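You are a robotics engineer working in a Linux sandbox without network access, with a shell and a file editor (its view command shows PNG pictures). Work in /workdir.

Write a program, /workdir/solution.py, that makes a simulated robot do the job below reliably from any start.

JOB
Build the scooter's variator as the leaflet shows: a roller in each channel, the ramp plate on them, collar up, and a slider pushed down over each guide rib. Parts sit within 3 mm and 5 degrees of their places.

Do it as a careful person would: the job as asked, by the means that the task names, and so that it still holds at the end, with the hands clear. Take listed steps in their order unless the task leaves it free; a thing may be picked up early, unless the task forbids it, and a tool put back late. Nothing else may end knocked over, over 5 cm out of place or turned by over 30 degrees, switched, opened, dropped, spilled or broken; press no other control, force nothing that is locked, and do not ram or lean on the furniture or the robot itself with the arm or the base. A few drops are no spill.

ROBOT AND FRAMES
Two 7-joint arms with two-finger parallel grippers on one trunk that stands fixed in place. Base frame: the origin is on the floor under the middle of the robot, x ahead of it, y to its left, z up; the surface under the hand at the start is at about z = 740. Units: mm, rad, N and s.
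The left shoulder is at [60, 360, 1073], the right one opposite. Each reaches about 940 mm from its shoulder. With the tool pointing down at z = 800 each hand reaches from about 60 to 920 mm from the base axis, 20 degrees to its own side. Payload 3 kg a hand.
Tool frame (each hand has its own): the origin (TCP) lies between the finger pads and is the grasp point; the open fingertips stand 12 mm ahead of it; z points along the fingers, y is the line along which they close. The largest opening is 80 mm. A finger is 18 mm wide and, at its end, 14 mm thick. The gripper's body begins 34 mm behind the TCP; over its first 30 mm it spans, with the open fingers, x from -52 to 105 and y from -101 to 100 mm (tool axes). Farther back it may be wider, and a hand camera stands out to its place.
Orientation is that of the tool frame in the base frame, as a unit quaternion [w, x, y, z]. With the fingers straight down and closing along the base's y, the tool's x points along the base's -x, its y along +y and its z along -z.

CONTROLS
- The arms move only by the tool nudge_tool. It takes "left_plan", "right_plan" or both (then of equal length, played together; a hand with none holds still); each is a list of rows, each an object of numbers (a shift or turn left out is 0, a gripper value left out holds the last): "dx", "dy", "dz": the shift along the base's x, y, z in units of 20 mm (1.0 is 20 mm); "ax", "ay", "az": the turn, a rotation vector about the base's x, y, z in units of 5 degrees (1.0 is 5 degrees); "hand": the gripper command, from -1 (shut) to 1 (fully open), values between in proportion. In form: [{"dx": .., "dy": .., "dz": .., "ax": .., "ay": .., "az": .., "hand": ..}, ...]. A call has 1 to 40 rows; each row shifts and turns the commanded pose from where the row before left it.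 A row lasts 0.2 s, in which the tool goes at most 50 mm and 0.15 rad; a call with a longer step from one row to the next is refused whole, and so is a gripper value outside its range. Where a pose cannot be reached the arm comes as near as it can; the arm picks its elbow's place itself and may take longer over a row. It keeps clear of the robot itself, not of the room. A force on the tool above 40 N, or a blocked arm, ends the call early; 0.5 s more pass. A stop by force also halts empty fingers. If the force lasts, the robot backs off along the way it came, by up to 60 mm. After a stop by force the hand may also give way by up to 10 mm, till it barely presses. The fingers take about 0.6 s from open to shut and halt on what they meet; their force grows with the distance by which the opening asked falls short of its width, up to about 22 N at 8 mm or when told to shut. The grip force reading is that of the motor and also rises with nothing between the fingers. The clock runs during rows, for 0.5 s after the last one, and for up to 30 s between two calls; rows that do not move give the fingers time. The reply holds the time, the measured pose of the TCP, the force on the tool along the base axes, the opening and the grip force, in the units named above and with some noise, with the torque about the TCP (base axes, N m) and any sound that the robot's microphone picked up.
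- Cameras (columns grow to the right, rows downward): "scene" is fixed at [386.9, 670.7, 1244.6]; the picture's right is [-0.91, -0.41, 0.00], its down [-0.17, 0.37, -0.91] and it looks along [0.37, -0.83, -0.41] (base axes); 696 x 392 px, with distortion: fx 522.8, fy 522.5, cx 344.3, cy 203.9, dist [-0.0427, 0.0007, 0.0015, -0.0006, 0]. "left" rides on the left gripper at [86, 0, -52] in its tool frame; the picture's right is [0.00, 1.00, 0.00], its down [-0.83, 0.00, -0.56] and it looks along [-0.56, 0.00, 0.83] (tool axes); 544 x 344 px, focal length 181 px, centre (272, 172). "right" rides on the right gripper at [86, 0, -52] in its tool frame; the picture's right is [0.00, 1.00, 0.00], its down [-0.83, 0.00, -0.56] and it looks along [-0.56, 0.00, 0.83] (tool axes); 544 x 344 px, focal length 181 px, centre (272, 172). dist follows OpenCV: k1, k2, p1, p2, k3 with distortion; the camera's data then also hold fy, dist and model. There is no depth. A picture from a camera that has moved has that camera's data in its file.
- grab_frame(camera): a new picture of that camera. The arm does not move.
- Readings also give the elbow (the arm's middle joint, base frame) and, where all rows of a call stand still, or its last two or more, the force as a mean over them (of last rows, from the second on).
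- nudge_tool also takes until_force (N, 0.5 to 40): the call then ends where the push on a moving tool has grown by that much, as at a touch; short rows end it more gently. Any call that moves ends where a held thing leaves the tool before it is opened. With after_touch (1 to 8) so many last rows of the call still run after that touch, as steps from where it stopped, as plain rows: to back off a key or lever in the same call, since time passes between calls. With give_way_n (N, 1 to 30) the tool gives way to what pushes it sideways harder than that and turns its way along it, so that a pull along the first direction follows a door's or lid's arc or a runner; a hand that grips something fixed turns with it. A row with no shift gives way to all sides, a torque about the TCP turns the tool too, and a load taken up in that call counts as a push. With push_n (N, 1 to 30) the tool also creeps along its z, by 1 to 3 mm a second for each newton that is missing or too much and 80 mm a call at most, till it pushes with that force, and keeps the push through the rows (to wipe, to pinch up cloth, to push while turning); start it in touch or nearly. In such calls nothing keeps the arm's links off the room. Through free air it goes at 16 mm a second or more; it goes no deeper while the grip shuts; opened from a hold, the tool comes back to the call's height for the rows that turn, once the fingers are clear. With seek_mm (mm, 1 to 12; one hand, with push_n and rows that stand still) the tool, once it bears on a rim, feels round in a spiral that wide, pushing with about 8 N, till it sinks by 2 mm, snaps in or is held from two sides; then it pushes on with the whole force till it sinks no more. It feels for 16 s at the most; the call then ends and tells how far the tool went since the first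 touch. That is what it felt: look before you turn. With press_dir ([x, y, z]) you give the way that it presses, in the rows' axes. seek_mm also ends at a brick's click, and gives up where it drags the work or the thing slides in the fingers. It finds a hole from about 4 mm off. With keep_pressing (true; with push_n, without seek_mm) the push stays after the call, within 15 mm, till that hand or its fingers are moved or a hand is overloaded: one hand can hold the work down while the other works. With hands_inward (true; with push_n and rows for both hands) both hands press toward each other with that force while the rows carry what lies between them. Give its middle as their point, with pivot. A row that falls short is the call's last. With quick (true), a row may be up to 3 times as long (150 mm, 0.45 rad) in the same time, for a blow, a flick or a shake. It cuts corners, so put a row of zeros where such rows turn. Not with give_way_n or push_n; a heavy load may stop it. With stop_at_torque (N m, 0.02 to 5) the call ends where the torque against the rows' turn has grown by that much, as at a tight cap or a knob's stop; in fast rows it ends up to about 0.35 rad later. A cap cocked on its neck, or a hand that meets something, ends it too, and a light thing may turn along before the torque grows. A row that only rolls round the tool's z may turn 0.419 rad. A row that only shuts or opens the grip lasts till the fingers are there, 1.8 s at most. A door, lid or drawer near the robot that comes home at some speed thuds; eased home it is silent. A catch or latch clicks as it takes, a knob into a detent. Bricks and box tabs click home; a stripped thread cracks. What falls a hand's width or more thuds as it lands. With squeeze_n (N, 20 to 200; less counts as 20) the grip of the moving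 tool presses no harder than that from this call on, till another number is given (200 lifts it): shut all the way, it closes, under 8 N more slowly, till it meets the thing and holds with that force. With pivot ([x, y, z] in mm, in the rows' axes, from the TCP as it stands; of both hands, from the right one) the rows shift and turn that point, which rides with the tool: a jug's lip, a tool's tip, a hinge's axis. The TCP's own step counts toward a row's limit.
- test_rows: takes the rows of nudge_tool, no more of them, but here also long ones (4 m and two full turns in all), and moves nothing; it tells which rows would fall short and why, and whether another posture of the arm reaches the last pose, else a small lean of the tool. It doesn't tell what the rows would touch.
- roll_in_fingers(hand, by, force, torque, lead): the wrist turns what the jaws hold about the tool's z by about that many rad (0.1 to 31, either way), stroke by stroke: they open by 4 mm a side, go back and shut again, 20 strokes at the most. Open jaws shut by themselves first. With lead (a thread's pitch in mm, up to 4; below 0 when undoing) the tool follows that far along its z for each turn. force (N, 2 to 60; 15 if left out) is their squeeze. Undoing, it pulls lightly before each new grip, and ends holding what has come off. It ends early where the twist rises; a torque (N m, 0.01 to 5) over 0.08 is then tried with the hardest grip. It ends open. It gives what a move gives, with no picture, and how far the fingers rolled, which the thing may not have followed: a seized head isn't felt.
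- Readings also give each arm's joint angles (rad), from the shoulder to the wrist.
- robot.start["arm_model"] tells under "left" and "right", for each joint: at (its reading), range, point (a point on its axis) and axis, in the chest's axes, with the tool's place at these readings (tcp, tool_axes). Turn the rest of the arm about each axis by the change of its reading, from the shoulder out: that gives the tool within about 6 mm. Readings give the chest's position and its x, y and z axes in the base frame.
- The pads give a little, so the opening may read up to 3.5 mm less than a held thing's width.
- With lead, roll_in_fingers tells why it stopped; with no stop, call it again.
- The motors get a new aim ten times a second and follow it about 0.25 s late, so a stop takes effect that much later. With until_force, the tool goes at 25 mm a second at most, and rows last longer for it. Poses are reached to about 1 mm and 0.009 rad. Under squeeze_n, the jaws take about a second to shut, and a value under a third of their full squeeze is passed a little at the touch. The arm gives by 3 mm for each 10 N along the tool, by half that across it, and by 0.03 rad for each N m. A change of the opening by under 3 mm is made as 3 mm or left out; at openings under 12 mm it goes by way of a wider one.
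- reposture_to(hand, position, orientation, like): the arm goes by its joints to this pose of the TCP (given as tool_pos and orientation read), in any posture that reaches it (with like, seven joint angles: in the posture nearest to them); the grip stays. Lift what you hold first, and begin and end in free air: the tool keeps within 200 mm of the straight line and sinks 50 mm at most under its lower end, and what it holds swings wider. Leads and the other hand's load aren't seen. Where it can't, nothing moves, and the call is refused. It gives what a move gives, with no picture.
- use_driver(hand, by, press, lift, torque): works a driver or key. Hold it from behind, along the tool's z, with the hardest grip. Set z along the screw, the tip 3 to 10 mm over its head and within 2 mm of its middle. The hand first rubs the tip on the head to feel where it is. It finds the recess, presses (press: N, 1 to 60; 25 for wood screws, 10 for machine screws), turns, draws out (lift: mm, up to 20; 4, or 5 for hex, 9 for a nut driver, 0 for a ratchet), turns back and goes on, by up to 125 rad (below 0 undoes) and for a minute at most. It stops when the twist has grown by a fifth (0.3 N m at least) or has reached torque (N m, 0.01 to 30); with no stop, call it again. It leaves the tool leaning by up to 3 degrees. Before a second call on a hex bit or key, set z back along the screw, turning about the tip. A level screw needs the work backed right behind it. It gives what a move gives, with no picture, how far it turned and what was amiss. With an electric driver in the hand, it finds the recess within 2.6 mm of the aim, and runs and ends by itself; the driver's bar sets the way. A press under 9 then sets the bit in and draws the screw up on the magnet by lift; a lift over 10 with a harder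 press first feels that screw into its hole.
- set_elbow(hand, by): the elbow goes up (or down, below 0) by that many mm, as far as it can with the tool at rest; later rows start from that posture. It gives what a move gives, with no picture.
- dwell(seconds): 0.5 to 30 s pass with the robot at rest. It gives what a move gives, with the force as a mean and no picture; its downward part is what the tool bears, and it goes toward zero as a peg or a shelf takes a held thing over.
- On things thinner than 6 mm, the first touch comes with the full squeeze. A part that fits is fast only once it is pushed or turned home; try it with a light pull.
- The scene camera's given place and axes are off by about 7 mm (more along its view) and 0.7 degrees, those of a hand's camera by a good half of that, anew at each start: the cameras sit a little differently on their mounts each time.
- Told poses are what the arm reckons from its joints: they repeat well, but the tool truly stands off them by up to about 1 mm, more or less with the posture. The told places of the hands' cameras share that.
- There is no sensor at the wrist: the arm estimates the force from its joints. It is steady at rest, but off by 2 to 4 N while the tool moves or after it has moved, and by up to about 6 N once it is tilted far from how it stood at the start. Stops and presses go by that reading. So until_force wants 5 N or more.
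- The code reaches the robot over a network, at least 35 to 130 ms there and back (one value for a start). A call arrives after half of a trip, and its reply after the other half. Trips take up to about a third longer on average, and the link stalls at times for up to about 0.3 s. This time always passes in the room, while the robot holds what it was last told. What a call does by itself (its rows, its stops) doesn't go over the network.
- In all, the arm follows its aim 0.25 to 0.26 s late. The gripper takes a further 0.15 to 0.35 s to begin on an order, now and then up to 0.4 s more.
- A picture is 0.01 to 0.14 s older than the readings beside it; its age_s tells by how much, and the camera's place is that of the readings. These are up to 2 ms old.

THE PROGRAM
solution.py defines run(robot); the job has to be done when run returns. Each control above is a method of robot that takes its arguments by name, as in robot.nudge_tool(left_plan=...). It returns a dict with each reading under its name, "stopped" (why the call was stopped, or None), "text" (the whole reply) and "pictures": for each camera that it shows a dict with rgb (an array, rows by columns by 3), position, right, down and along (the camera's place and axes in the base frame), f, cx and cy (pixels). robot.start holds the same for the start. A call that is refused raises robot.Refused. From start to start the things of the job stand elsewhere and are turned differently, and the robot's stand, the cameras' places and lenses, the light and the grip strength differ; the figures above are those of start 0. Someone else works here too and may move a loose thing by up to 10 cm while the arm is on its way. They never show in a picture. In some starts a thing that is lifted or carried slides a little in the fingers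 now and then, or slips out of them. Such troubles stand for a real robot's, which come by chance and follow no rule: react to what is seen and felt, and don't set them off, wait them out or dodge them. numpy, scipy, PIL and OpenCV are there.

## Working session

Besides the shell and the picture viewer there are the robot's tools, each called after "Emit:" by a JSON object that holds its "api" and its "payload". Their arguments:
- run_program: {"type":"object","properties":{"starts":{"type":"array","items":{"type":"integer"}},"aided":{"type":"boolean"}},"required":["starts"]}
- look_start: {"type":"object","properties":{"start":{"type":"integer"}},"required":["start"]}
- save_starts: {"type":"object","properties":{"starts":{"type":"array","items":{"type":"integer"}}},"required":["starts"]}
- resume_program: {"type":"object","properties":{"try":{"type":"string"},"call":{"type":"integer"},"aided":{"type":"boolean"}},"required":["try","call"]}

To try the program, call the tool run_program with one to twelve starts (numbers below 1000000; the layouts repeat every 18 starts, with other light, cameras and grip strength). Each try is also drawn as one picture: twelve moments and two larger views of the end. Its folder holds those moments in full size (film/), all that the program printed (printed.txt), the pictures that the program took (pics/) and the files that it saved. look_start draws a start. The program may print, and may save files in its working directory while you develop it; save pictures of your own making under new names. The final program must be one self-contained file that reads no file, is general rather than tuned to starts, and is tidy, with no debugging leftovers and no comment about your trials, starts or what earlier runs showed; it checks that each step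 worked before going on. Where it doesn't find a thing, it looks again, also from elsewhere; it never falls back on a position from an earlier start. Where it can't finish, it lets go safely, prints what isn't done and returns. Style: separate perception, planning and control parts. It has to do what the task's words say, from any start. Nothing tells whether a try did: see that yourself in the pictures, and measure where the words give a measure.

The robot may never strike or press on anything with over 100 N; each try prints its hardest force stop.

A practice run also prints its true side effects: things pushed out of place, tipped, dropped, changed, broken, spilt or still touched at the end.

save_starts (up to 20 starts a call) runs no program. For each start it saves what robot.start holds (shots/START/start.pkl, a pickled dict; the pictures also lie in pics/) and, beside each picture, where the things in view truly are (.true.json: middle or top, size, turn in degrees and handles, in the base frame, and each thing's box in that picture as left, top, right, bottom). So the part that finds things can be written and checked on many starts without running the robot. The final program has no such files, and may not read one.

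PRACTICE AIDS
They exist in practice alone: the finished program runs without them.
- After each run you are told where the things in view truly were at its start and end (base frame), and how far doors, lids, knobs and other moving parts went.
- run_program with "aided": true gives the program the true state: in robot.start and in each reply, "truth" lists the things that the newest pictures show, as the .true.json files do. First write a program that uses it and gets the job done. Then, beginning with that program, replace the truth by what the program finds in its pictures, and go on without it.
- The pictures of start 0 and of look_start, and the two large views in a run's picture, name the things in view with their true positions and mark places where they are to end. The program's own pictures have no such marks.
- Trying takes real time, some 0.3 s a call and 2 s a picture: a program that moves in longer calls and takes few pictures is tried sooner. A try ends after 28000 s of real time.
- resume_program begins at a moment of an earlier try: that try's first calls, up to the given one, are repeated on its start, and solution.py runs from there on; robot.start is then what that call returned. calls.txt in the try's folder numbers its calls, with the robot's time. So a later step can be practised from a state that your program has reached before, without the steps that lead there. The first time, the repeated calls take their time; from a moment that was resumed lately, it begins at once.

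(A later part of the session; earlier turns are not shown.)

```bash
cd /workdir && sed -n 1020,1540p solution.py
```

```text
    def refit_pulley(self, views, covered, load=()):
        """Fits the pulley anew, since it can turn on its post, and tells whether that worked."""
        last = moved_to(self.pulley, np.append(self.pulley[:2, 3], self.board[2, 3]))
        blockers = [thing for thing in self.things()[1:] if not (covered and thing[0] is PLATE)] + list(load)

        def best_fit(starts, rise, spans):
            return max((fit_shape(COVERED_PULLEY if covered else PULLEY, last, views, (3, 3, rise, FIXED, FIXED, 15),
                                  spans, blockers, start=start) for start in starts), key=lambda fit: fit.support)

        fit = best_fit([shift(x, y) @ last for x, y in itertools.product(range(-4, 5, 2), repeat=2)], FIXED, (4, 3, 2))
        fit = best_fit([fit.pose @ turn("z", angle) for angle in range(-30, 31, 3)], 0.7, (3, 2, 1.5))
        fit = best_fit([fit.pose], 0.7, (2, 1.5, 1.5))
        if fit.support > LEAST_SUPPORT:
            self.pulley = fit.pose
        return fit.support > LEAST_SUPPORT

    def colour_share(self, judge, marks, views, blockers):
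        """How much of a colour the views show at these points."""
        votes = [judge(sample(tones(view, self.board), view.project(marks)[None]))[0, ~view.hidden(marks, blockers)]
                 for view in views]
        return np.concatenate(votes).sum() / max(sum(map(len, votes)), len(marks) / 2)

    def presence(self, kind, pose, views, others):
        """How well the colours bear out a part at this pose in the pulley, from 0 to 1.

        An empty notch is as dark as a slider, so a slider is told by the plate that it hides.
        """
        if kind != "slider":
            judge, marks = (is_green, ROLLER_MARKS) if kind == "roller" else (is_brass, PLATE_MARKS)
            return self.colour_share(judge, apply(pose, marks), views, others)
        face, back = apply(self.pulley @ SEATS["plate"][0], FACE_MARKS), inverse(pose)
        hidden = [face[SLIDER.blocks(apply(back, face), apply(back, view.eye), skin=1.0)] for view in views]
        return max((self.colour_share(is_dark, marks, [view], others)
                    for marks, view in zip(hidden, views) if len(marks) > 6), default=0.0)

    def fit_in_seat(self, kind, number, views):
        """The fit of a part in this seat, and its presence there."""
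        seat = self.pulley @ SEATS[kind][number]
        others = [(PULLEY, self.pulley)] + [(SHAPES[key[0]], self.pulley @ pose) for key, pose in self.seated.items()
                                            if key != (kind, number)]
        return (fit_shape(SHAPES[kind], seat, views, SEAT_PLAY[kind], blockers=others, frame=seat),
                self.presence(kind, seat, views, others))

    def check_seat(self, kind, number, views):
        """Notes and tells whether a part sits well in this seat."""
        fit, presence = self.fit_in_seat(kind, number, views)
        seat = self.pulley @ SEATS[kind][number]
        flaws = (np.linalg.norm((fit.pose - seat)[:3, 3]), np.degrees(np.linalg.norm(rotation_between(seat, fit.pose))),
                 1 - fit.support)
        if presence > LEAST_PRESENCE and np.less(flaws, SEAT_LIMITS[kind]).all():
            self.seated[kind, number] = SEATS[kind][number]
        else:
            self.seated.pop((kind, number), None)
        return (kind, number) in self.seated

    def proves_seated(self, part, views):
        """Whether a plate that was taken for loose sits well in the pulley after all."""
        return (part.kind == "plate" and self.in_pulley(part) and self.refit_pulley(views, covered=True)
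                and self.check_seat("plate", 0, views))

    def check_seats(self, views):
        """Checks the seats that matter: a slider holds the plate in place, and the plate hides the rollers under it."""
        lid = self.pulley @ SEATS["plate"][0]
        self.refit_pulley(views, self.presence("plate", lid, views, [(PULLEY, self.pulley)]) > LEAST_PRESENCE)
        if any(kind == "slider" for kind, _ in self.seated) or self.check_seat("plate", 0, views):
            for number in range(len(SLIDER_SEATS)):
                self.check_seat("slider", number, views)
            return
        for number, seat in enumerate(ROLLER_SEATS):
            marks = apply(self.pulley @ seat, ROLLER_MARKS)
            if self.colour_share(is_brass, marks, views, [(PULLEY, self.pulley)]) < 0.2:
                self.check_seat("roller", number, views)


# --------------------------------------------------------------------------------------
# Planning: reach and clearance
# --------------------------------------------------------------------------------------

SHOULDERS = {"left": np.array([60.0, 360, 1073]), "right": np.array([60.0, -360, 1073])}
TWIST_MIDDLE, TWIST_RANGE = {"left": -45.0, "right": 45.0}, 152.0
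FLANGE_BACK, WRIST_OFFSET, WRIST_REACH, REACH_MARGIN = 207.0, 88.0, 719.4, 8.0
FINGERTIP, FINGER_PLAY, WIDEST = 12.0, 6.0, 80


def tool_pose(position, roll, lean=0.0, tilt=0.0):
    """Roll is the heading that the camera looks toward, lean lowers the camera's side, and tilt one finger."""
    return shift(*position) @ turn("z", roll) @ turn("x", tilt) @ turn("y", -lean) @ np.diag([-1.0, 1, -1, 1])


def lean_of(tools):
    return np.degrees(np.arctan2(-tools[..., 2, 0], -tools[..., 2, 2]))


def flange_of(tools):
    return tools[..., :3, 3] - FLANGE_BACK * tools[..., :3, 2]


def heading_to(side, points):
    ahead = points - SHOULDERS[side]
    return np.degrees(np.arctan2(ahead[..., 1], ahead[..., 0]))


def twist_of(side, tools):
    """How far the last joint is from the middle of its range."""
    roll = np.degrees(np.arctan2(-tools[..., 0, 1], tools[..., 1, 1]))
    return wrapped(roll - heading_to(side, flange_of(tools)) - TWIST_MIDDLE[side])


def spare_reach(side, tools):
    ahead = flange_of(tools) - SHOULDERS[side]
    depth = np.sum(ahead * tools[..., :3, 2], -1)
    across = np.linalg.norm(ahead - depth[..., None] * tools[..., :3, 2], axis=-1)
    return WRIST_REACH - np.hypot(depth, across - WRIST_OFFSET)


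def posture_cost(side, tools):
    """How awkward these tool poses are for an arm; infinite where it cannot take them."""
    spare, twist = spare_reach(side, tools), np.abs(twist_of(side, tools))
    cost = np.maximum(0, 30 - spare) / 30 + np.maximum(0, twist - 120) / 30
    return np.where((spare > REACH_MARGIN) & (twist < TWIST_RANGE), cost, np.inf)


def skin_points(corners, spacing):
    """Points spread over the hull of these corners."""
    points = []
    for a, b, c in corners[ConvexHull(corners).simplices]:
        count = int(2 * np.linalg.norm([b - a, c - a, c - b], axis=1).max() / spacing) + 1
        u, v = np.nonzero(np.add.outer(np.arange(count + 1), np.arange(count + 1)) <= count)
        points.append(a + np.outer(u / count, b - a) + np.outer(v / count, c - a))
    points = np.vstack([corners, *points])
    return points[np.unique(np.round(points / spacing), axis=0, return_index=True)[1]]


def hand_body_points():
    """The palm with its cable box, the camera with its bracket, and the wrist, in the tool frame."""
    solids = ([box_corners((-17, 17), (-93, 93), [-34]), box_corners((-20, 20), (-102, 102), (-44, -100)),
               ring_points(33, -80)],
              [box_corners((-52, -20), (-16, 16), (-45, -80))],
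              [box_corners((77, 90), (-16, 16), [-47]), box_corners((60, 105), (-16, 16), (-61, -80))],
              [box_corners([20], (-8, 8), (-82, -96)), box_corners([64], (-8, 8), (-65, -79))],
              [ring_points(50, -100), ring_points(62, -150), ring_points(62, -200)])
    return np.vstack([skin_points(np.vstack(solid), spacing) for solid, spacing in zip(solids, (7, 6, 7, 7, 30))])


@functools.lru_cache(None)
def finger_points(narrowest, widest):
    """What the fingers sweep between two openings: their tips, and the rest of them."""
    inner, outer = narrowest / 2, widest / 2
    tip = skin_points(np.vstack([box_corners((-8.8, 8.8), (inner, outer + 14.6), (-6, 9.5)),
                                 box_corners((-6, 6), (inner, outer + 14.6), [FINGERTIP])]), 2.0)
    rest = skin_points(np.vstack([box_corners((-9, 9), (inner + 8, outer + 15.5), [-6]),
                                  box_corners((-10.5, 10.5), (inner + 11, outer + 25.5), (-23, -34))]), 5.0)
    return tuple(np.vstack([points, points * [1, -1, 1]]) for points in (tip, rest))


HAND_BODY = hand_body_points()


class Terrain:
    """The height of everything that stands about, on a grid of 1 mm."""

    CORNER, CELLS = np.array([250.0, -800.0]), (1000, 1600)

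    def __init__(self, things, beneath=None):
        self.heights = np.zeros(self.CELLS, np.float32) if beneath is None else beneath.heights.copy()
        self.widened = {}
        for shape, pose in things:
            for corners, planes in zip(shape.corners, shape.planes):
                self._stamp(apply(pose, corners), planes @ inverse(pose))

    def _stamp(self, corners, planes):
        low = np.clip(np.floor(corners[:, :2].min(0) - self.CORNER), 0, self.CELLS).astype(int)
        high = np.clip(np.ceil(corners[:, :2].max(0) - self.CORNER) + 1, 0, self.CELLS).astype(int)
        x, y = np.ix_(*(np.arange(a, b) + c for a, b, c in zip(low, high, self.CORNER)))
        top = np.full((x.size, y.size), corners[:, 2].max())
        bottom = np.full(top.shape, corners[:, 2].min())
        for a, b, c, d in planes:
            level = (0.3 * np.hypot(a, b) - d - a * x - b * y) / (c if abs(c) > 1e-6 else 1e-6)
            if c > -1e-6:
                top = np.minimum(top, level)
            else:
                bottom = np.maximum(bottom, level)
        patch = self.heights[low[0]:high[0], low[1]:high[1]]
        np.maximum(patch, np.where(top >= bottom, top, 0), out=patch)

    def height(self, points, radius=0):
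        """The greatest height within that radius of each point."""
        if radius not in self.widened:
            disc = cv2.getStructuringElement(cv2.MORPH_ELLIPSE, (2 * radius + 1,) * 2)
            self.widened[radius] = cv2.dilate(self.heights, disc)
        i, j = (np.clip(np.rint(points[..., k] - self.CORNER[k]), 0, self.CELLS[k] - 1).astype(int)
                for k in (0, 1))
        return self.widened[radius][i, j]

    def room_under(self, poses, points, radius):
        """How far these points, placed at each of the poses, are above the terrain."""
        rooms = [np.zeros(0)]
        for first in range(0, len(poses), 200):
            some = poses[first:first + 200]
            places = points @ np.swapaxes(some[:, :3, :3], 1, 2) + some[:, None, :3, 3]
            rooms.append((places[..., 2] - self.height(places, radius)).min(1))
        return np.concatenate(rooms)

    def room_for_hand(self, tools, narrowest, widest, radius=1, least=0.0):
        """How far the hand could go down from each pose, with that much room beside the fingertips.

        Answers below the least are only rough.
        """
        tips, fingers = finger_points(round(narrowest), round(widest))
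        room = self.room_under(tools, HAND_BODY, radius + 5) - 3
        for points, more in ((fingers, 2), (tips, 0)):
            open_ones = room > least
            room[open_ones] = np.minimum(room[open_ones], self.room_under(tools[open_ones], points, radius + more))
        return room


class HollowTerrain(Terrain):
    """The terrain as it is for what comes in from the side, and so may pass under the pulley's eaves."""

    def __init__(self, things, beneath, pulley):
        super().__init__(things, beneath)
        self.foot = pulley[:3, 3]
        low = [(shape, pose) for shape, pose in things
               if pose[2, 3] < self.foot[2] + EAVES_HEIGHT and shape is not PULLEY]
        self.floor = Terrain([(PEDESTAL, pulley)] + low, beneath)

    def height(self, points, radius=0):
        x, y, z = np.moveaxis(points - self.foot, -1, 0)
        under = z + radius + 1 < EAVES_HEIGHT - EAVES_SLOPE * np.maximum(PULLEY_RADIUS - np.hypot(x, y), 0)
        return np.where(under, self.floor.height(points, radius), super().height(points, radius))


def crossing(side, start, end):
    """Tool poses from start to end that keep the wrist in reach and its last joint in range."""
    ends = np.array([start, end])
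    flanges, angles = flange_of(ends), np.c_[twist_of(side, ends), lean_of(ends), np.degrees(np.arcsin(ends[:, 2, 1]))]
    count = int(max(np.linalg.norm(flanges[1] - flanges[0]) / 30, apart(start[:3, 3], end[:3, 3]) / 30,
                    np.abs(angles[1] - angles[0]).max() / 7)) + 1
    poses = []
    for share in np.linspace(0, 1, count + 1)[1:-1]:
        mix = np.array([1 - share, share])
        flange, (twist, lean, tilt) = mix @ flanges, mix @ angles
        roll = heading_to(side, flange) + TWIST_MIDDLE[side] + twist
        pose = tool_pose(flange, roll, lean, tilt) @ shift(z=FLANGE_BACK)
        pose[2, 3] = mix @ ends[:, 2, 3]
        poses.append(pose)
    return np.array([start, *poses, end])


def plan_path(side, start, end, terrain, gaps, load=None, margin=10.0):
    """The poses from start to end, in one arch that is no higher than the hand and the points of its load need."""
    poses = crossing(side, start, end)
    if load is not None:
        poses[1:-1, 2, 3] = min(start[2, 3], end[2, 3])
    dense = np.array([[moved_to(near, (a + share * (b - a))[:3, 3])
                       for share, near in ((0, a), (0.33, a), (0.67, b), (1, b))] for a, b in zip(poses, poses[1:])])
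    dense = dense.reshape(-1, 4, 4)
    room = terrain.room_for_hand(dense, min(gaps), max(gaps), radius=8, least=-np.inf)
    if load is not None:
        room = np.minimum(room, terrain.room_under(dense, load, 8))
    needs = np.where(room < margin, dense[:, 2, 3] + margin - room, 0).reshape(-1, 4).max(1)
    needs = np.maximum(np.r_[needs, 0], np.r_[0, needs])
    arch = np.minimum(np.maximum.accumulate(needs), np.maximum.accumulate(needs[::-1])[::-1])
    poses[:, 2, 3] = np.maximum(poses[:, 2, 3], arch)
    return poses


def load_points(kind, held):
    """Points on a held part, in the tool frame."""
    return apply(held, skin_points(np.vstack(SHAPES[kind].corners), 8))


def camera_pose(eye, roll, lean):
    """The tool's pose that puts the camera there."""
    return tool_pose(eye, roll, lean) @ shift(*-NOMINAL_MOUNT[:3, 3])


def plan_looks(target, terrain, things, starts, gap, baseline=70.0):
    """An arm and two tool poses, side by side, from which its camera sees the target closely.

    starts holds the pose of each arm. Where no look is possible, there are no poses.
    """
    tools, costs = [], []
    for roll, lean, slant, distance in itertools.product(range(0, 360, 20), (24, 12, 0, -15, -30), (-10, 5, 22, 40, 58),
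                                                         (85, 105, 135, 175)):
        if 2 <= slant - lean <= 48:
            eye = apply(shift(*target) @ turn("z", roll) @ turn("y", -slant), distance * UP)
            tools.append([camera_pose(eye, roll, lean) @ shift(y=s * baseline / 2) for s in (-1, 1)])
            costs.append(distance / 30 + abs(lean) / 40 + abs(slant - 28) / 40)
    tools = np.array(tools)
    room = terrain.room_for_hand(tools.reshape(-1, 4, 4), gap, gap, radius=6).reshape(-1, 2).min(1)
    options = []
    for side, start in starts.items():
        detour = (np.abs(twist_of(side, tools[:, 0]) - twist_of(side, start)) / 200
                  + np.linalg.norm(tools[:, 0, :3, 3] - start[:3, 3], axis=1) / 400)
        totals = np.where(room > 8, costs, np.inf) + posture_cost(side, tools).sum(1) + detour
        options += [(total, side, pair) for total, pair in zip(totals, tools) if np.isfinite(total)]
    around, best = target + ring_points(9, -3, 6), (np.inf, None, [])
    screens = [(shape, inverse(pose)) for shape, pose in things if apart(pose[:3, 3], target) < 150]
    for total, side, pair in sorted(options, key=lambda option: option[0]):
        if total >= best[0]:
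            break
        for eye in (pair @ NOMINAL_MOUNT)[:, :3, 3]:
            screened = [shape.blocks(apply(back, around), apply(back, eye)) for shape, back in screens]
            total += 4 * np.any(screened, 0).mean()
        if total < best[0]:
            best = total, side, sorted(pair, key=lambda tool: apart(tool[:3, 3], starts[side][:3, 3]))
    return best[1:]


def plan_top_view(side, start, eye, terrain, gap):
    """The pose nearest to the start that holds the camera at the eye, looking down."""
    tools = np.array([camera_pose(eye, roll, lean) for roll in range(0, 360, 15) for lean in (-15, -25, -35)])
    costs = (posture_cost(side, tools) + np.abs(twist_of(side, tools) - twist_of(side, start)) / 100
             + np.maximum(0, lean_of(tools) + 25) / 10)
    costs[terrain.room_for_hand(tools, gap, gap, radius=6) < 8] = np.inf
    if not np.isfinite(costs.min()):
        raise Setback("there is no place to look from")
    return tools[costs.argmin()]


# --------------------------------------------------------------------------------------
# Planning: grasps, and the routes that take a part to its seat
# --------------------------------------------------------------------------------------

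def pad_cover(tool, face):
    """The area of a face, given as points of 1 mm2 each, that lies under the pad."""
    x, _, z = apply(inverse(tool), face).T
    return np.sum((np.abs(x) < 8.5) & (z < FINGERTIP - 0.3) & (z > -6) & (np.abs(x) + z < 17.7))


def face_points(half_width, half_height, round_off=False):
    x, z = np.meshgrid(np.arange(0.5 - half_width, half_width), np.arange(0.5 - half_height, half_height))
    points = np.stack([x, 0 * x, z], -1).reshape(-1, 3)
    return points[np.hypot(x, z).ravel() < half_width] if round_off else points


def grasps_across(width, frame, face, angles, depths, offsets=(0,)):
    """Grasps that close along the y of frame, turned about it; face is what the pads press on, in that frame."""
    for angle, depth, offset in itertools.product(angles, depths, offsets):
        tool = turn("y", angle) @ tool_pose((offset, 0, FINGERTIP - depth), 0)
        cover = pad_cover(tool, face)
        if cover >= min(38, 0.7 * len(face)):
            for end in (0, 180):
                yield frame @ tool @ turn("z", end), width, 150 / cover + abs(offset) / 10


class Grasps:
    """The ways to hold a part: the tool's poses in its frame, the widths, and how poor each hold is."""

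    def __init__(self, likenesses, seating, *others):
        self.likenesses = np.array(likenesses)      # the turns that leave the part looking the same
        seating = list(seating)
        self.tools, self.widths, self.costs = map(np.array, zip(*itertools.chain(seating, *others)))
        self.seating = np.arange(len(self.tools)) < len(seating)


AROUND = np.arange(0, 360, 7.5)
GRASPS = {
    "roller": Grasps([turn("z", end) @ turn("y", angle) for end in (0, 180) for angle in range(0, 360, 5)],
                     grasps_across(ROLLER_LENGTH, np.eye(4), face_points(8.5, 8.5, round_off=True), [0],
                                   (-4, -3, -2, -1, 0, 1), (0, -3.5, 3.5, -5, 5, -6.5, 6.5)),
                     grasps_across(2 * ROLLER_RADIUS, turn("z", 90), face_points(7, 3), AROUND, (1, 3, 6))),
    "plate": Grasps([turn("z", angle) for angle in (0, 120, 240)],
                    (grasp for heading in range(0, 180, 15) for grasp in grasps_across(
                        2 * COLLAR_RADIUS, shift(z=9.5) @ turn("z", heading), face_points(5, 5),
                        np.arange(-24, 25, 6), (1, 3.5)))),
    "slider": Grasps([np.eye(4)],
                     grasps_across(17, shift(z=4.25), face_points(6, 4), AROUND, (0.5, 2, 3.2, 5.5, 8), (0, -4, 4)),
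                     grasps_across(12, shift(z=4.25) @ turn("z", 90), face_points(8.5, 4), AROUND, (0.5, 3, 5.5, 8)),
                     grasps_across(17, shift(1.7) @ turn("x", 90), face_points(4, 4), AROUND, (3, 5), (0, -4.5, 4.5)))}

# Where the fingers may leave a part, in the frame of its seat, and at what cost: a roller falls the last bit.
RELEASES = {"roller": [(shift(1.2, 0, 6), 0), (shift(1.2, 0, 7), 0.6), (shift(1.2, 0, 8.2), 2)],
            "plate": [(np.eye(4), 0)], "slider": [(shift(z=0.5), 0)]}
ROOM_TO_REST = {"roller": 32, "plate": 52, "slider": 32}
LEG_COST, EASY_LEG, LEAST_ROOM = 3.0, 14.0, 0.8
MOST_LEAN, SEATING_LEAN = 53.0, 28.0
# A tight hold is set by roll, lean, tilt, an offset along the pads, the bite, and how far the hand stands aside.
HOLD_LIMITS = np.array([(-90, -50, -27, -7, -2, -31), (450, 50, 27, 7, 12, 31)])


def crowding(tools, width, terrain):
    """How tight it is for the hand at these poses; infinite where it does not fit."""
    room = terrain.room_for_hand(tools, width, width + FINGER_PLAY)
    costs = np.where(room > LEAST_ROOM, np.maximum(0, 2 - room) / 2, np.inf)
    free = np.isfinite(costs)
    costs[free] += terrain.room_for_hand(tools[free], width, width + FINGER_PLAY, 3) < LEAST_ROOM
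    return costs


class Access:
    """What each grasp of a part at one pose costs each arm."""

    def __init__(self, kind, pose, terrain, seat=None, extra=0.0):
        grasps = GRASPS[kind]
        self.pose, self.seat = pose, seat
        tools = (pose @ grasps.likenesses)[:, None] @ grasps.tools
        lean = np.abs(lean_of(tools))
        upright = lean < MOST_LEAN if seat is None else grasps.seating & (lean < SEATING_LEAN)
        level = upright & (np.abs(tools[..., 2, 1]) < 0.1)
        costs = np.full((len(SIDES),) + level.shape, np.inf)
        costs[:, level] = [posture_cost(side, tools[level]) for side in SIDES]
        for width in np.unique(grasps.widths):
            chosen = np.isfinite(costs.min(0)) & (grasps.widths == width)
            costs[:, chosen] += crowding(tools[chosen], width, terrain)
        costs += extra + lean / 30 + (lean / 25) ** 2
        self.costs, self.turns = costs.min(1), grasps.likenesses[costs.argmin(1)]


@dataclass
class Leg:
    """One carry: which arm takes the part how, and where it puts it."""
    part: Part
    side: str
    width: float
    turn: np.ndarray        # the likeness of the part, where it lies, that the grasp refers to
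    grasp: np.ndarray       # the tool in the frame of that likeness
    target: np.ndarray      # the pose of that likeness when it is let go
    seat: int               # the number of the seat, or None for a stop on the way
    cost: float
    aside: float = 0.0      # how far the open hand stands off the part, along the closing line
    way_out: tuple = (0.0, 0.0, 0.0)    # the level move from the picking pose to where the hand can rise

    @property
    def opening(self):
        return min(WIDEST, self.width + FINGER_PLAY + 2 * abs(self.aside))

    @property
    def picking_pose(self):
        return self.part.pose @ self.turn @ self.grasp @ shift(y=self.aside)


def cheapest_leg(part, source, targets, onward=0.0):
    """The best carry to one of the targets, after each of which the onward cost is still to pay."""
    grasps = GRASPS[part.kind]
    totals = np.array([target.costs for target in targets]) + np.reshape(onward, (-1, 1, 1))
    totals = totals + source.costs + grasps.costs
    number, side, grasp = np.unravel_index(totals.argmin(), totals.shape)
    target = targets[number]
    return Leg(part, SIDES[side], grasps.widths[grasp], source.turns[side, grasp], grasps.tools[grasp],
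               target.pose @ target.turns[side, grasp], target.seat, totals.min() + LEG_COST)


def free_spots(scene, terrain, room, inset=22):
    """Places this far in from the board's near edge that have this much room around them."""
    spots = apply(scene.board, box_corners(np.linspace(-240, 240, 13), [inset - BOARD_SIZE[1] / 2], [0]))
    return sorted(spots[terrain.height(spots, room) < scene.board[2, 3] + 1], key=lambda spot: abs(spot[1]))


def stopping_poses(part, scene, terrain):
    """Where a part can be set down to be taken anew, and at what cost: near the board's edge, or on a cradle."""
    spots = free_spots(scene, terrain, ROOM_TO_REST[part.kind])[:4]
    if part.kind == "roller":
        return [(pose, 0) for pose in scene.free_cradles()] + [
            (shift(*spot) @ turn("z", yaw) @ ROLLER_RESTS[0], 3) for spot in spots for yaw in range(0, 180, 30)]
    rests = SLIDER_RESTS[:5] if part.kind == "slider" else [np.eye(4)]
    return [(shift(*spot) @ turn("z", yaw) @ rest, 0) for spot in spots for rest in rests for yaw in range(0, 360, 30)]


def relayed_leg(part, source, seats, scene):
    """The first carry of the best route that sets the part down on the way, up to three times."""
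    terrain = scene.terrain(part)
    stops = [Access(part.kind, pose, terrain, None, extra) for pose, extra in stopping_poses(part, scene, terrain)]
    if not stops:
        return None
    table, finish = np.array([stop.costs for stop in stops]), np.min([seat.costs for seat in seats], 0)
    for _ in range(3):
        onward = (table + finish + GRASPS[part.kind].costs).min((1, 2)) + LEG_COST
        finish = np.minimum(finish, (table + onward[:, None, None]).min(0))
    return cheapest_leg(part, source, stops, onward)


def nips(part, settings):
    """For each setting the tool's pose, centred on the part, the part's width, and how poor that hold is.

    The bite is how far the fingertips pass the points at which the part has about its full width.
    """
    bulk = apply(part.pose, np.vstack(SHAPES[part.kind].corners[:1 if part.kind == "plate" else None]))
    axes = Rotation.from_euler("ZYX", settings[:, :3], degrees=True).as_matrix() * [-1, 1, -1]
    offsets, bites, asides = settings[:, 3:].T
    onsets = (4.5 * np.minimum(s * axes[..., 1], [1, 1, 0]) + axes[..., 2] for s in (-1, 1))
    a, b = (np.einsum("ni,nij->jn", bulk[(onset @ bulk.T).argmin(1)], axes) for onset in onsets)
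    across = axes[..., 1] @ bulk.T
    origins = np.c_[(a[0] + b[0]) / 2 + offsets, (across.min(1) + across.max(1)) / 2,
                    np.maximum(a[2], b[2]) - FINGERTIP + bites]
    tools = np.tile(np.eye(4), (len(settings), 1, 1))
    tools[:, :3, :3], tools[:, :3, 3] = axes, np.einsum("nij,nj->ni", axes, origins)
    widths, middles = np.ptp(across, axis=1), inverse(tools)[:, :3] @ np.append(part.middle, 1)
    escape = np.maximum(0, np.maximum(middles[:, 2] - 10, np.abs(middles[:, 0]) - 5))
    return tools, widths, (8 * np.exp(-bites / 4) + 3 * np.maximum(0, np.abs(a[0] - b[0]) / 2 + np.abs(offsets) - 6)
                           + (0.08 + 0.04 * escape) * np.abs(asides) + (widths + np.abs(middles[:, 0])) / 6
                           + 5 * np.abs(axes[:, 2, 1]) + np.abs(lean_of(tools)) / 40)


def shifted_along_y(tools, lengths):
    shifted = tools.copy()
    shifted[:, :3, 3] += lengths[:, None] * tools[:, :3, 1]
    return shifted


def finger_room(tools, widths, openings, whole, rest, coarseness):
    """How far the fingers could go down from each pose: open, in the whole terrain, and as they shut, in the rest."""
    tip, upper = (points[:len(points) // 2:coarseness] for points in finger_points(0, 0))
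    rooms = []
    for hands in (tools, tools @ turn("z", 180)):
        rooms.append(whole.room_under(shifted_along_y(hands, openings / 2), np.vstack([tip, upper]), 0) + 1.2)
        rooms += [rest.room_under(shifted_along_y(hands, gaps / 2), tip[::2], 1) + 2
                  for gaps in (widths, (widths + openings) / 2)]
    return np.min(rooms, 0)


def spare_reaches(tools):
    """For each arm and pose, the reach that is left; twisting the last joint too far counts against it."""
    return np.array([np.minimum(spare_reach(side, tools), (TWIST_RANGE - np.abs(twist_of(side, tools))) / 4)
                     for side in SIDES])


def way_from_eaves(points, pulley):
    """The level move, away from the pulley, after which none of these points is under its eaves."""
```

```bash
cd /workdir && sed -n 1540,1830p solution.py
```

```text
    """The level move, away from the pulley, after which none of these points is under its eaves."""
    offsets = points - pulley[:3, 3]
    depth = PULLEY_RADIUS + 2 - np.hypot(*offsets[offsets[:, 2] < EAVES_HEIGHT, :2].T).min(initial=np.inf)
    return max(depth, 0) * unit(offsets.mean(0) * [1, 1, 0])


def way_out(leg, scene, hollow, solid):
    """The shortest level move, across the closing line, that frees hand and part from under the pulley's eaves."""
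    if scene.in_pulley(leg.part):
        return np.zeros(3)
    tool, lift = leg.picking_pose, shift(z=3)
    way = unit(np.cross(tool[:3, 1], UP))
    way *= np.copysign(1, way @ (tool - scene.pulley)[:3, 3])
    poses = np.array([shift(*(length * way)) @ tool for length in range(0, 61, 6)])
    hand = np.vstack([HAND_BODY, *finger_points(round(leg.opening), round(leg.opening))])
    load = load_points(leg.part.kind, inverse(leg.grasp))
    passable = (hollow.room_under(poses, hand, 0) > -0.5) & (hollow.room_under(lift @ poses, load, 0) > 0)
    passable[0] = True
    free = solid.room_under(lift @ poses, np.vstack([hand, load]), 0) > 0
    ends = np.nonzero(free & np.logical_and.accumulate(passable))[0]
    return None if not len(ends) else way * (6 * ends[0] + 4 * (ends[0] > 0))


def evolve(tribes, rate, generations):
    """Differential evolution within each tribe of settings; gives the tribes and their members, the best first."""
    def rated(settings):
        return rate(settings.reshape(-1, settings.shape[-1])).reshape(settings.shape[:2])

    costs, size, rows = rated(tribes), tribes.shape[1], np.arange(len(tribes))[:, None]
    for _ in range(generations):
        leaders = tribes[rows, np.argsort(costs)[:, np.random.randint(size // 4, size=size)]]
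        steps = leaders - tribes + tribes[:, np.random.permutation(size)] - tribes[:, np.random.permutation(size)]
        trials = np.clip(tribes + np.random.uniform(0.4, 0.9, (size, 1)) * steps, *HOLD_LIMITS)
        trial_costs = rated(trials)
        tribes, costs = np.where((trial_costs < costs)[..., None], trials, tribes), np.minimum(costs, trial_costs)
    return tribes[rows, np.argsort(costs)][np.argsort(costs.min(1))]


def tight_holds(part, scene):
    """The best holds, with scant margins, on a part that none of the usual grasps reaches.

    Where only one finger gets near, the hand stands aside and sweeps the part in as it shuts.
    """
    whole, rest = (HollowTerrain(scene.things(without), scene.ground, scene.pulley) for without in (None, part))
    solid = scene.terrain(part)

    def weigh(settings, coarseness):
        centred, widths, costs = nips(part, settings)
        asides = np.copysign(np.minimum(np.abs(settings[:, 5]), (WIDEST - FINGER_PLAY - widths) / 2), settings[:, 5])
        tools, openings = shifted_along_y(centred, asides), widths + FINGER_PLAY + 2 * np.abs(asides)
        spares = spare_reaches(tools)
        margins = np.min([spares.max(0), solid.room_under(tools, HAND_BODY[::coarseness], 1),
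                          finger_room(tools, widths, openings, whole, rest, coarseness)], 0)
        costs += np.maximum(0, 4 - margins) / 2 + 4 * np.maximum(0, 1.5 - margins)
        costs += np.abs(asides) * scene.in_pulley(part)
        return costs, margins, spares.argmax(0), widths, centred, asides

    tribes = np.random.uniform(*HOLD_LIMITS, (96, 32, 6))
    tribes[..., 0] = np.linspace(0, 360, len(tribes))[:, None] + np.random.uniform(-15, 15, tribes.shape[:2])
    tribes[::2, :, 5] = 0
    for count, coarseness in ((96, 5), (64, 3), (40, 2), (24, 1), (16, 1)):
        best = tribes[:count]
        best[:, 4:] += np.random.normal(0, coarseness * np.array([2, 1.2, 1, 0.7, 0.7, 1]), best[:, 4:].shape)
        best[:] = evolve(np.clip(best, *HOLD_LIMITS), lambda settings: weigh(settings, coarseness)[0], 15)
    for cost, margin, side, width, tool, aside in zip(*weigh(np.vstack(tribes[:, :8:4]), 1)):
        leg = Leg(part, SIDES[side], width, np.eye(4), inverse(part.pose) @ tool, None, None, cost, aside)
        leg.way_out = way_out(leg, scene, rest, solid) if margin > 0.8 else None
        if leg.way_out is not None and spare_reach(leg.side, shift(*leg.way_out) @ leg.picking_pose) > 0.8:
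            yield leg


def first_fetching_leg(parts, scene):
    """A carry that takes one of these parts out of a tight spot and sets it down in the open."""
    for part in parts:
        terrain = scene.terrain(part)
        depth = part.pose[2, 3] - apply(part.pose, np.vstack(SHAPES[part.kind].corners))[:, 2].min()
        places = [place for inset in (75, 50, 22)
                  for place in free_spots(scene, terrain, ROOM_TO_REST[part.kind], inset)]
        for leg in sorted(tight_holds(part, scene), key=lambda leg: leg.cost + np.random.uniform(0, 0.5)):
            for place in places:
                target = moved_to(part.pose, place + depth * UP)
                tools = (target @ leg.grasp)[None]
                room = terrain.room_for_hand(tools, leg.width, leg.width + FINGER_PLAY, 2, least=-3)[0]
                if np.isfinite(posture_cost(leg.side, tools)) and room > -3:
                    leg.target = shift(z=max(0, -room)) @ target
                    return leg
    raise Setback(f"there is no way to take hold of the {parts[0].kind}")


def seat_accesses(kind, number, scene, terrain):
    return [Access(kind, scene.pulley @ SEATS[kind][number] @ release, terrain, number, extra)
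            for release, extra in RELEASES[kind]]


def cost_if_last(leg, source, scene):
    """What that carry would cost with all the other seats filled."""
    kind = leg.part.kind
    others = [(SHAPES[kind], scene.pulley @ seat) for number, seat in enumerate(SEATS[kind]) if number != leg.seat]
    return cheapest_leg(leg.part, source, seat_accesses(kind, leg.seat, scene, Terrain(others, scene.terrain()))).cost


def plan_leg(kind, scene):
    """The next carry. Parts and seats are paired off, and the pair that can least wait goes first."""
    fallen = sorted(filter(scene.in_pulley, scene.loose), key=lambda part: -part.middle[2])
    if fallen:
        return first_fetching_leg(fallen, scene)
    parts, terrain = scene.parts(kind), scene.terrain()
    sources = [Access(kind, part.pose, scene.terrain(part)) for part in parts]
    seats = [seat_accesses(kind, number, scene, terrain) for number in scene.free_seats(kind)]
    direct = [[cheapest_leg(part, source, seat) for seat in seats] for part, source in zip(parts, sources)]
    pairs = zip(*linear_sum_assignment([[min(leg.cost, 2 * EASY_LEG) for leg in legs] for legs in direct]))
    easy = [(direct[i][j], sources[i]) for i, j in pairs if direct[i][j].cost < EASY_LEG]
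    if easy:
        return max(easy, key=lambda pair: (cost_if_last(*pair, scene), pair[0].cost))[0]
    for part, source, own in zip(parts, sources, direct):
        best = min(filter(None, own + [relayed_leg(part, source, sum(seats, []), scene)]), key=lambda leg: leg.cost)
        if np.isfinite(best.cost):
            return best
    return first_fetching_leg(parts, scene)


# --------------------------------------------------------------------------------------
# Control
# --------------------------------------------------------------------------------------

ROW_KEYS, MOST_ROWS, ROW_TURN = ("dx", "dy", "dz", "ax", "ay", "az"), 40, 0.14
EMPTY_STEP, LOADED_STEP, LEAST_GAP = 35.0, 20.0, 4.0
EASY_POSTURE = [0.0, -0.5, 0.0, 2.6, 0.0, 1.05, 0.0]


@dataclass
class Load:
    kind: str
    held: np.ndarray        # its pose in the tool frame
    home: np.ndarray        # a pose in which it can be set down


class Arm:
    """One arm with its gripper and its camera."""

    def __init__(self, robot, side):
        self.robot, self.side, self.readings = robot, side, robot.start
        self.aim, self.mount, self.wood, self.load = self.pose, NOMINAL_MOUNT, NOMINAL_WOOD, None

    @property
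    def pose(self):
        w, x, y, z = self.readings[f"{self.side}_orientation"]
        pose = shift(*self.readings[f"{self.side}_tool_pos"])
        pose[:3, :3] = Rotation.from_quat([x, y, z, w]).as_matrix()
        return pose

    @property
    def gap(self):
        return self.readings[f"{self.side}_finger_gap"]

    @property
    def winding(self):
        """How far the upper arm has rolled from its easy posture, in rad; this can grow from move to move."""
        return abs(self.readings[f"{self.side}_joint angles"][2])

    def unwind(self):
        with contextlib.suppress(self.robot.Refused):
            self.readings = self.robot.reposture_to(hand=self.side, position=self.readings[f"{self.side}_tool_pos"],
                                                    orientation=self.readings[f"{self.side}_orientation"],
                                                    like=EASY_POSTURE)
        self.aim = self.pose

    def rows_through(self, poses, step):
        """Rows that lead through these poses and halt at the last, which becomes the aim."""
        rows = []
        for pose in poses:
            slide, spin = pose[:3, 3] - self.aim[:3, 3], rotation_between(self.aim, pose)
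            count = int(max(np.linalg.norm(slide) / step, np.linalg.norm(spin) / ROW_TURN)) + 1
            rows += [dict(zip(ROW_KEYS, np.r_[slide / 20, np.degrees(spin) / 5] / count)) for _ in range(count)]
            self.aim = pose
        return rows + [{}]

    def play(self, rows, **options):
        """Plays the rows, and tells why they were stopped if they were."""
        for first in range(0, len(rows), MOST_ROWS):
            try:
                self.readings = self.robot.nudge_tool(**{f"{self.side}_plan": rows[first:first + MOST_ROWS]}, **options)
            except self.robot.Refused as refusal:
                self.aim = self.pose
                raise Setback(f"the {self.side} arm refused: {refusal}") from None
            stopped = self.readings["stopped"]
            if self.load and (self.gap < LEAST_GAP or "left the tool" in str(stopped)):
                self.aim, lost, self.load = self.pose, self.load, None
                raise Setback(f"the {lost.kind} slipped out of the fingers")
            if stopped:
                self.aim = self.pose
                return stopped
        return None

    def move(self, *poses, step=6.0, **options):
        return self.play(self.rows_through(poses, step), **options)

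    def follow(self, path, goal, gap=None, tolerance=3.0):
        """Goes up to the path, sets the opening, goes along the path, and comes down gently to the goal."""
        self.aim = self.pose
        rows = self.rows_through(path[:1], 20.0)
        if gap is not None and abs(gap - self.gap) > 2:
            rows += [{"hand": float(gap / 40 - 1)}, {}]
        stopped = self.play(rows + self.rows_through(path[1:], LOADED_STEP if self.load else EMPTY_STEP))
        for _ in range(2):
            if not stopped and not self.is_at(goal, 2.0):
                self.aim = self.pose
                stopped = self.move(goal, until_force=10)
        self.aim = self.pose
        if stopped or not self.is_at(goal, tolerance):
            raise Setback(f"the {self.side} arm did not get there ({stopped or 'out of reach'})")

    def is_at(self, goal, tolerance):
        return (np.linalg.norm((self.pose - goal)[:3, 3]) < tolerance
                and np.linalg.norm(rotation_between(self.pose, goal)) < tolerance / 100)

    def rise(self, height, step=6.0, **options):
        return self.move(shift(z=height) @ self.aim, step=step, **options)

    def settle_at(self, goal, tolerance):
        """Comes to the goal, and hunts about it till it is that exact along the closing line."""
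        bias = np.zeros(3)
        for wander in (0, 0, 0.6, -0.6, 0.3, -0.9, 0.9, -0.3):
            stopped = self.move(shift(*(bias + wander * unit(goal[:3, 0] * [1, 1, 0]))) @ goal, until_force=8)
            if stopped or not self.is_at(goal, 4.0):
                raise Setback(f"the {self.side} hand was held up ({stopped or 'out of reach'})")
            miss = (goal - self.pose)[:3, 3]
            if abs(miss @ goal[:3, 1]) <= tolerance and np.linalg.norm(miss) < 1.3:
                break
            bias = np.clip(bias + 0.6 * miss, -2, 2)
        self.aim = shift(*-miss) @ goal

    def shut(self):
        self.play([{"hand": -1.0}, {}, {}])

    def release(self):
        """Opens the fingers by just enough to free what they hold."""
        self.load = None
        self.play([{"hand": min((self.gap + FINGER_PLAY + 0.5) / 40 - 1, 1.0)}, {}, {}])

    def look(self):
        self.readings = self.robot.dwell(seconds=0.5)
        picture = self.robot.grab_frame(camera=self.side)["pictures"][self.side]
        axes = np.eye(4)
        axes[:3, :3] = Rotation.from_matrix(np.transpose([picture[k] for k in ("right", "down", "along")])).as_matrix()
        return View(picture, moved_to(axes @ inverse(NOMINAL_MOUNT), self.pose[:3, 3]), self.gap, self.mount,
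                    self.side, self.wood)


# --------------------------------------------------------------------------------------
# The job
# --------------------------------------------------------------------------------------

PARKED = {"left": tool_pose((440, 300, 1060), 0), "right": tool_pose((440, -300, 1060), 0)}
UNSEEN_BENCH = [block(box_corners((500, 1300), (-800, 800), (700, 850)))]
SURVEY_SHIFTS = ((0, 0), (-25, 70), (15, -70))
HOVER, ROUGHLY = 25.0, 20.0
LEAST_EYE_HEIGHT = 45.0     # over the rim: from lower down, the camera sees too little of the pulley
MOST_SETBACKS, MOST_IN_A_ROW, MOST_CARRIES = 30, 8, 70
PRESS_DEPTH, WIGGLE_RADII = 4.5, (0, 1.2, 1.2, 2.2, 1.2, 1.2, 0)


class Job:
    def __init__(self, robot):
        self.arms = {side: Arm(robot, side) for side in SIDES}
        self.scene, self.surveys, self.carries = None, 0, 0

    # Getting about

    def terrain(self):
        return self.scene.terrain() if self.scene else Terrain(UNSEEN_BENCH)

    def park(self, arm):
        goal = PARKED[arm.side]
        if apart(arm.aim[:3, 3], goal[:3, 3]) > ROUGHLY:
            arm.follow(plan_path(arm.side, arm.aim, goal, self.terrain(), [arm.gap]), goal, tolerance=ROUGHLY)
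        if arm.winding > 0.5:
            arm.unwind()

    def travel(self, arm, goal, gap=None, **options):
        """Takes one hand to the goal, with the other out of the way."""
        for other in self.arms.values():
            if other is not arm or (arm.winding > 1.2 and not arm.load):
                self.park(other)
        load = load_points(arm.load.kind, arm.load.held) if arm.load else None
        path = plan_path(arm.side, arm.aim, goal, self.terrain(), [arm.gap, gap or arm.gap], load)
        arm.follow(path, goal, gap, **options)

    def look_from(self, side, tool):
        self.travel(self.arms[side], tool, WIDEST, tolerance=ROUGHLY)
        return self.arms[side].look()
```

```bash
cd /workdir && sed -n 1830,2106p solution.py
```

```text
        return self.arms[side].look()

    def busy_side(self):
        return max(SIDES, key=lambda side: self.arms[side].aim[0, 3])

    # Taking stock

    def survey(self, board):
        """Views of the whole board from in front and from behind, taken from other places each time."""
        dx, dy = SURVEY_SHIFTS[self.surveys % len(SURVEY_SHIFTS)]
        self.surveys += 1
        stations = [(board[0, 3] + x + dx, board[1, 3] + y + dy, roll, lean)
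                    for x, roll, lean, ys in ((-110, 0, -20, (-190, 0, 190)), (86, 180, -25, (190, 0, -190)))
                    for y in ys]
        return [self.look_from(side, camera_pose((x, y, board[2, 3] + 196), roll, lean))
                for side in sorted(SIDES, key=lambda side: side != self.busy_side())
                for x, y, roll, lean in stations if (y >= 0) == (side == "left")]

    def explore(self):
        """Finds the work place, how the cameras show colours, and how they sit on the hands."""
        dx, dy = SURVEY_SHIFTS[self.surveys % len(SURVEY_SHIFTS)]
        views = [self.look_from(side, camera_pose((600 + dx, y + dy, 1060), 0, -15))
                 for side, y in zip(SIDES, (150, -150))]
        for view in views:
            view.wood = self.arms[view.side].wood = calibrate_wood(view)
        try:
            views += self.survey(find_board(views))
        except Setback:
            self.surveys += 1
            raise
        for arm in self.arms.values():
            own = [view for view in views if view.side == arm.side]
            arm.mount, support = calibrate_mount(own)
            if support < LEAST_SUPPORT:
                raise Setback(f"the {arm.side} camera does not show the fingers")
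            for view in own:
                view.mount = arm.mount
        self.scene = Scene(views)
        return views

    def inspect(self):
        """Looks into the pulley from above, from both sides of its post, and checks the seats."""
        scene, side, views = self.scene, self.busy_side(), []
        for offset in (-28, 28) if side == "right" else (28, -28):
            eye = scene.pulley[:3, 3] + (0, offset, RIM_TOP + 105)
            views.append(self.look_from(side, plan_top_view(side, self.arms[side].aim, eye, scene.terrain(), WIDEST)))
        scene.check_seats(views)
        return views

    def close_views(self, part, sides):
        """Two views of a part from close by, with whichever of these hands is best placed."""
        side, tools = plan_looks(part.middle, self.scene.terrain(), self.scene.things(part),
                                 {side: self.arms[side].aim for side in sides}, WIDEST)
        return [self.look_from(side, tool) for tool in tools]

    def examine(self):
        """Looks closely at the parts that are known only roughly; those that are not there are forgotten."""
        scene = self.scene
        while rough := [part for part in scene.loose if not part.seen_by]:
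            part = min(rough, key=lambda part: apart(part.pose[:3, 3], self.arms[self.busy_side()].aim[:3, 3]))
            views = self.close_views(part, SIDES)
            if not (views and scene.refine(part, views)) or scene.proves_seated(part, views):
                scene.forget(part)
            for other in rough:
                if views and other is not part and scene.shown_closely(other, views):
                    scene.refine(other, views)

    def take_stock(self):
        """Finds all the parts; if some are missing, it looks again from elsewhere."""
        for _ in SURVEY_SHIFTS:
            from_above = self.inspect() if self.scene else None
            views = self.survey(self.scene.board) if self.scene else self.explore()
            self.scene.find_loose(views)
            self.examine()
            for kind in filter(self.scene.missing, LOOKS):
                from_above = from_above or self.inspect()
                self.scene.find_fallen(kind, from_above)
            if not any(map(self.scene.missing, SEATS)):
                return

    # Handling

    def pick(self, arm, leg):
        """Comes down beside or over the part, takes it, and lifts it.

        The two arms disagree by a millimetre or two, so a hand goes only by what its own camera has seen.
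        """
        part, way_out = leg.part, shift(*leg.way_out)
        seen_by, part.seen_by = part.seen_by, None
        if seen_by != arm.side:
            self.scene.confirm(part, self.close_views(part, [arm.side]))
        self.travel(arm, shift(z=HOVER) @ way_out @ leg.picking_pose, leg.opening)
        if not self.scene.confirm(part, [arm.look()]):
            self.scene.forget(part)
            raise Setback(f"the {part.kind} is no longer where it was")
        arm.settle_at(shift(z=14) @ way_out @ leg.picking_pose, 0.5)
        if arm.rise(-14, step=3, until_force=8):
            raise Setback(f"the hand touched something on its way down to the {part.kind}")
        entry = arm.aim
        try:
            if any(leg.way_out) and arm.move(inverse(way_out) @ entry, step=3, until_force=8):
                raise Setback(f"the hand touched something on its way in to the {part.kind}")
            self.grip(arm, leg)
        finally:
            if any(leg.way_out):
                arm.move(shift(z=2) @ entry, step=3)
        self.lift(arm, 15)

    def lift(self, arm, height):
        """Lifts the load; if it is stuck, or takes the pulley along, it is lowered again and let go."""
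        kind = arm.load.kind
        slide = way_from_eaves(apply(arm.pose, load_points(kind, arm.load.held)), self.scene.pulley)
        if slide.any():
            arm.move(shift(*slide + 2 * UP) @ arm.aim, step=3, until_force=10)
        start = arm.pose
        over_pulley = self.scene.in_pulley(Part(kind, start @ arm.load.held))
        if arm.rise(height, step=3, until_force=7) or (over_pulley and not self.sight_pulley(arm)):
            arm.move(start, step=2, until_force=12)
            arm.release()
            raise Setback(f"the {kind} is stuck")

    def sight_pulley(self, arm):
        """Looks at the load, which may have slid, and past it at the pulley; tells if that shows as it should."""
        view, load = arm.look(), arm.load
        load.held = locate_held(load.kind, load.held, view)
        return self.scene.refit_pulley([view], not self.scene.free_seats("plate"),
                                       [(SHAPES[load.kind], view.tool @ load.held)])

    def grip(self, arm, leg):
        part = leg.part
        arm.shut()
        if arm.gap < LEAST_GAP or (leg.seat is not None and abs(arm.gap - leg.width) > 2.5):
            arm.release()
            raise Setback(f"the fingers did not get hold of the {part.kind}")
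        held = inverse(leg.grasp)
        held[[0, 2], 3] = (inverse(arm.pose) @ part.pose)[[0, 2], 3]
        arm.load = Load(part.kind, held, leg.target if leg.seat is None else part.pose @ leg.turn)
        self.scene.loose.remove(part)

    def aim_at_seat(self, arm, leg, height):
        """Brings the part over its seat and looks; gives the tool's pose for any offset of the part from there."""
        scene, load, seat = self.scene, arm.load, SEATS[arm.load.kind][leg.seat]
        release = inverse(scene.pulley @ seat) @ leg.target

        def over(outward=0.0, up=0.0):
            return scene.pulley @ seat @ shift(outward, 0, up) @ release @ inverse(load.held)

        eye_height = (over() @ arm.mount - scene.pulley)[2, 3] - RIM_TOP
        self.travel(arm, over(up=max(height, LEAST_EYE_HEIGHT - eye_height)))
        if not self.sight_pulley(arm):
            raise Setback("the pulley does not show as it should")
        return over

    def seat_roller(self, arm, leg):
        over = self.aim_at_seat(arm, leg, 14)
        arm.settle_at(over(up=5), 0.25)
        if arm.rise(-5, step=1, until_force=8):
            raise Setback("the roller did not enter its channel")

    def seat_plate(self, arm, leg):
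        over = self.aim_at_seat(arm, leg, 45)
        arm.settle_at(over(up=18), 0.4)
        if not arm.rise(-14, step=2, until_force=8):
            arm.rise(-8, step=0.7, until_force=6)
        if not self.work_down(arm, over(), 2.5):
            raise Setback("the plate did not go down onto the rollers")

    def seat_slider(self, arm, leg):
        """The slider comes down a little inside of the rib, moves out onto it, and is pushed home."""
        over = self.aim_at_seat(arm, leg, 35)
        arm.settle_at(over(-2.5, 22), 0.4)
        if arm.rise(-11, step=1.5, until_force=8):
            raise Setback("the slider did not go over its rib")
        arm.move(shift(*(over(2.4) - over())[:3, 3]) @ arm.aim, step=1)
        arm.rise(-15, step=1, until_force=12)
        if not self.work_down(arm, over(), 1.0):
            raise Setback("the slider did not go down its rib")

    def work_down(self, arm, home, tolerance):
        """Presses the part down; where it catches short of home, the hand circles a little. Tells if it got there."""
        def at_height(z):
            return moved_to(arm.aim, [*arm.aim[:2, 3], z])

        for radius in WIGGLE_RADII:
            before = arm.pose[2, 3]
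            pressing = at_height(before - PRESS_DEPTH)
            circle = ring_points(radius, 0, 9, 0, 359) if radius and before > home[2, 3] + tolerance else []
            arm.move(pressing, *(shift(*offset) @ pressing for offset in circle), pressing, step=1)
            if is_home := before - PRESS_DEPTH / 2 < arm.pose[2, 3] < home[2, 3] + tolerance:
                break
        arm.move(at_height(arm.pose[2, 3]))
        return is_home

    def set_down(self, arm):
        """Puts the load on its resting place and lets go."""
        load = arm.load
        goal = shift(z=0.3) @ load.home @ inverse(load.held)
        self.travel(arm, shift(z=15) @ goal)
        arm.settle_at(shift(z=8) @ goal, 0.5)
        arm.rise(-8, step=1, until_force=6)
        self.scene.loose.append(Part(load.kind, load.home))
        arm.release()
        arm.rise(30)

    def carry(self, leg):
        arm, kind = self.arms[leg.side], leg.part.kind
        self.pick(arm, leg)
        if leg.seat is None:
            self.set_down(arm)
            return
        {"roller": self.seat_roller, "plate": self.seat_plate, "slider": self.seat_slider}[kind](arm, leg)
        arm.release()
        arm.rise(30)
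        if not self.scene.check_seat(kind, leg.seat, [arm.look()]):
            self.inspect()
            if (kind, leg.seat) not in self.scene.seated:
                raise Setback(f"the {kind} does not sit in its place")

    def withdraw(self, arm):
        """Frees a hand after a setback: what it holds goes back, or else down onto whatever is under it."""
        with contextlib.suppress(Setback):
            if arm.load:
                arm.rise(3, step=1)
                self.lift(arm, 22)
                self.set_down(arm)
        if arm.load:
            arm.load = None
            arm.move(moved_to(arm.pose, np.append(arm.pose[:2, 3], BENCH_HEIGHT)), step=4, until_force=6)
            arm.release()
        if arm.aim[2, 3] < BENCH_HEIGHT + 110:
            arm.rise(25, step=3)

    # The whole

    def assemble(self):
        """Carries part after part, in the leaflet's order, and looks over each stage before the next."""
        self.take_stock()
        scene = self.scene
        while kind := next(iter(self.undone()), None):
            self.carries += 1
            if self.carries > MOST_CARRIES or not scene.parts(kind):
                raise Setback(f"no {kind} is to be had")
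            leg = plan_leg(kind, scene)
            self.carry(leg)
            self.examine()
            if leg.seat is None and scene.missing(kind):
                self.take_stock()
            elif scene.in_pulley(leg.part) or not scene.free_seats(kind):
                self.inspect()

    def undone(self):
        """For each kind of part, how many are not in their places."""
        counts = {kind: len(self.scene.free_seats(kind) if self.scene else SEATS[kind]) for kind in SEATS}
        return {kind: count for kind, count in counts.items() if count}

    def work(self):
        """Builds, and begins anew from what it sees after each setback, as long as that leads somewhere."""
        left = []
        while len(left) < MOST_SETBACKS and (len(left) < MOST_IN_A_ROW or left[-1] < left[-MOST_IN_A_ROW]):
            try:
                return self.assemble()
            except Setback as setback:
                print(f"Setback: {setback}.")
                left.append(sum(self.undone().values()))
            for arm in self.arms.values():
                with contextlib.suppress(Setback):
                    self.withdraw(arm)


def run(robot):
    job = Job(robot)
    job.work()
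    for arm in job.arms.values():
        with contextlib.suppress(Setback):
            job.park(arm)
    undone = ", ".join(f"{count} of {len(SEATS[kind])} {kind}(s)" for kind, count in job.undone().items())
    print(f"Not done; these are not in their places: {undone}." if undone else "The variator is built.")
```

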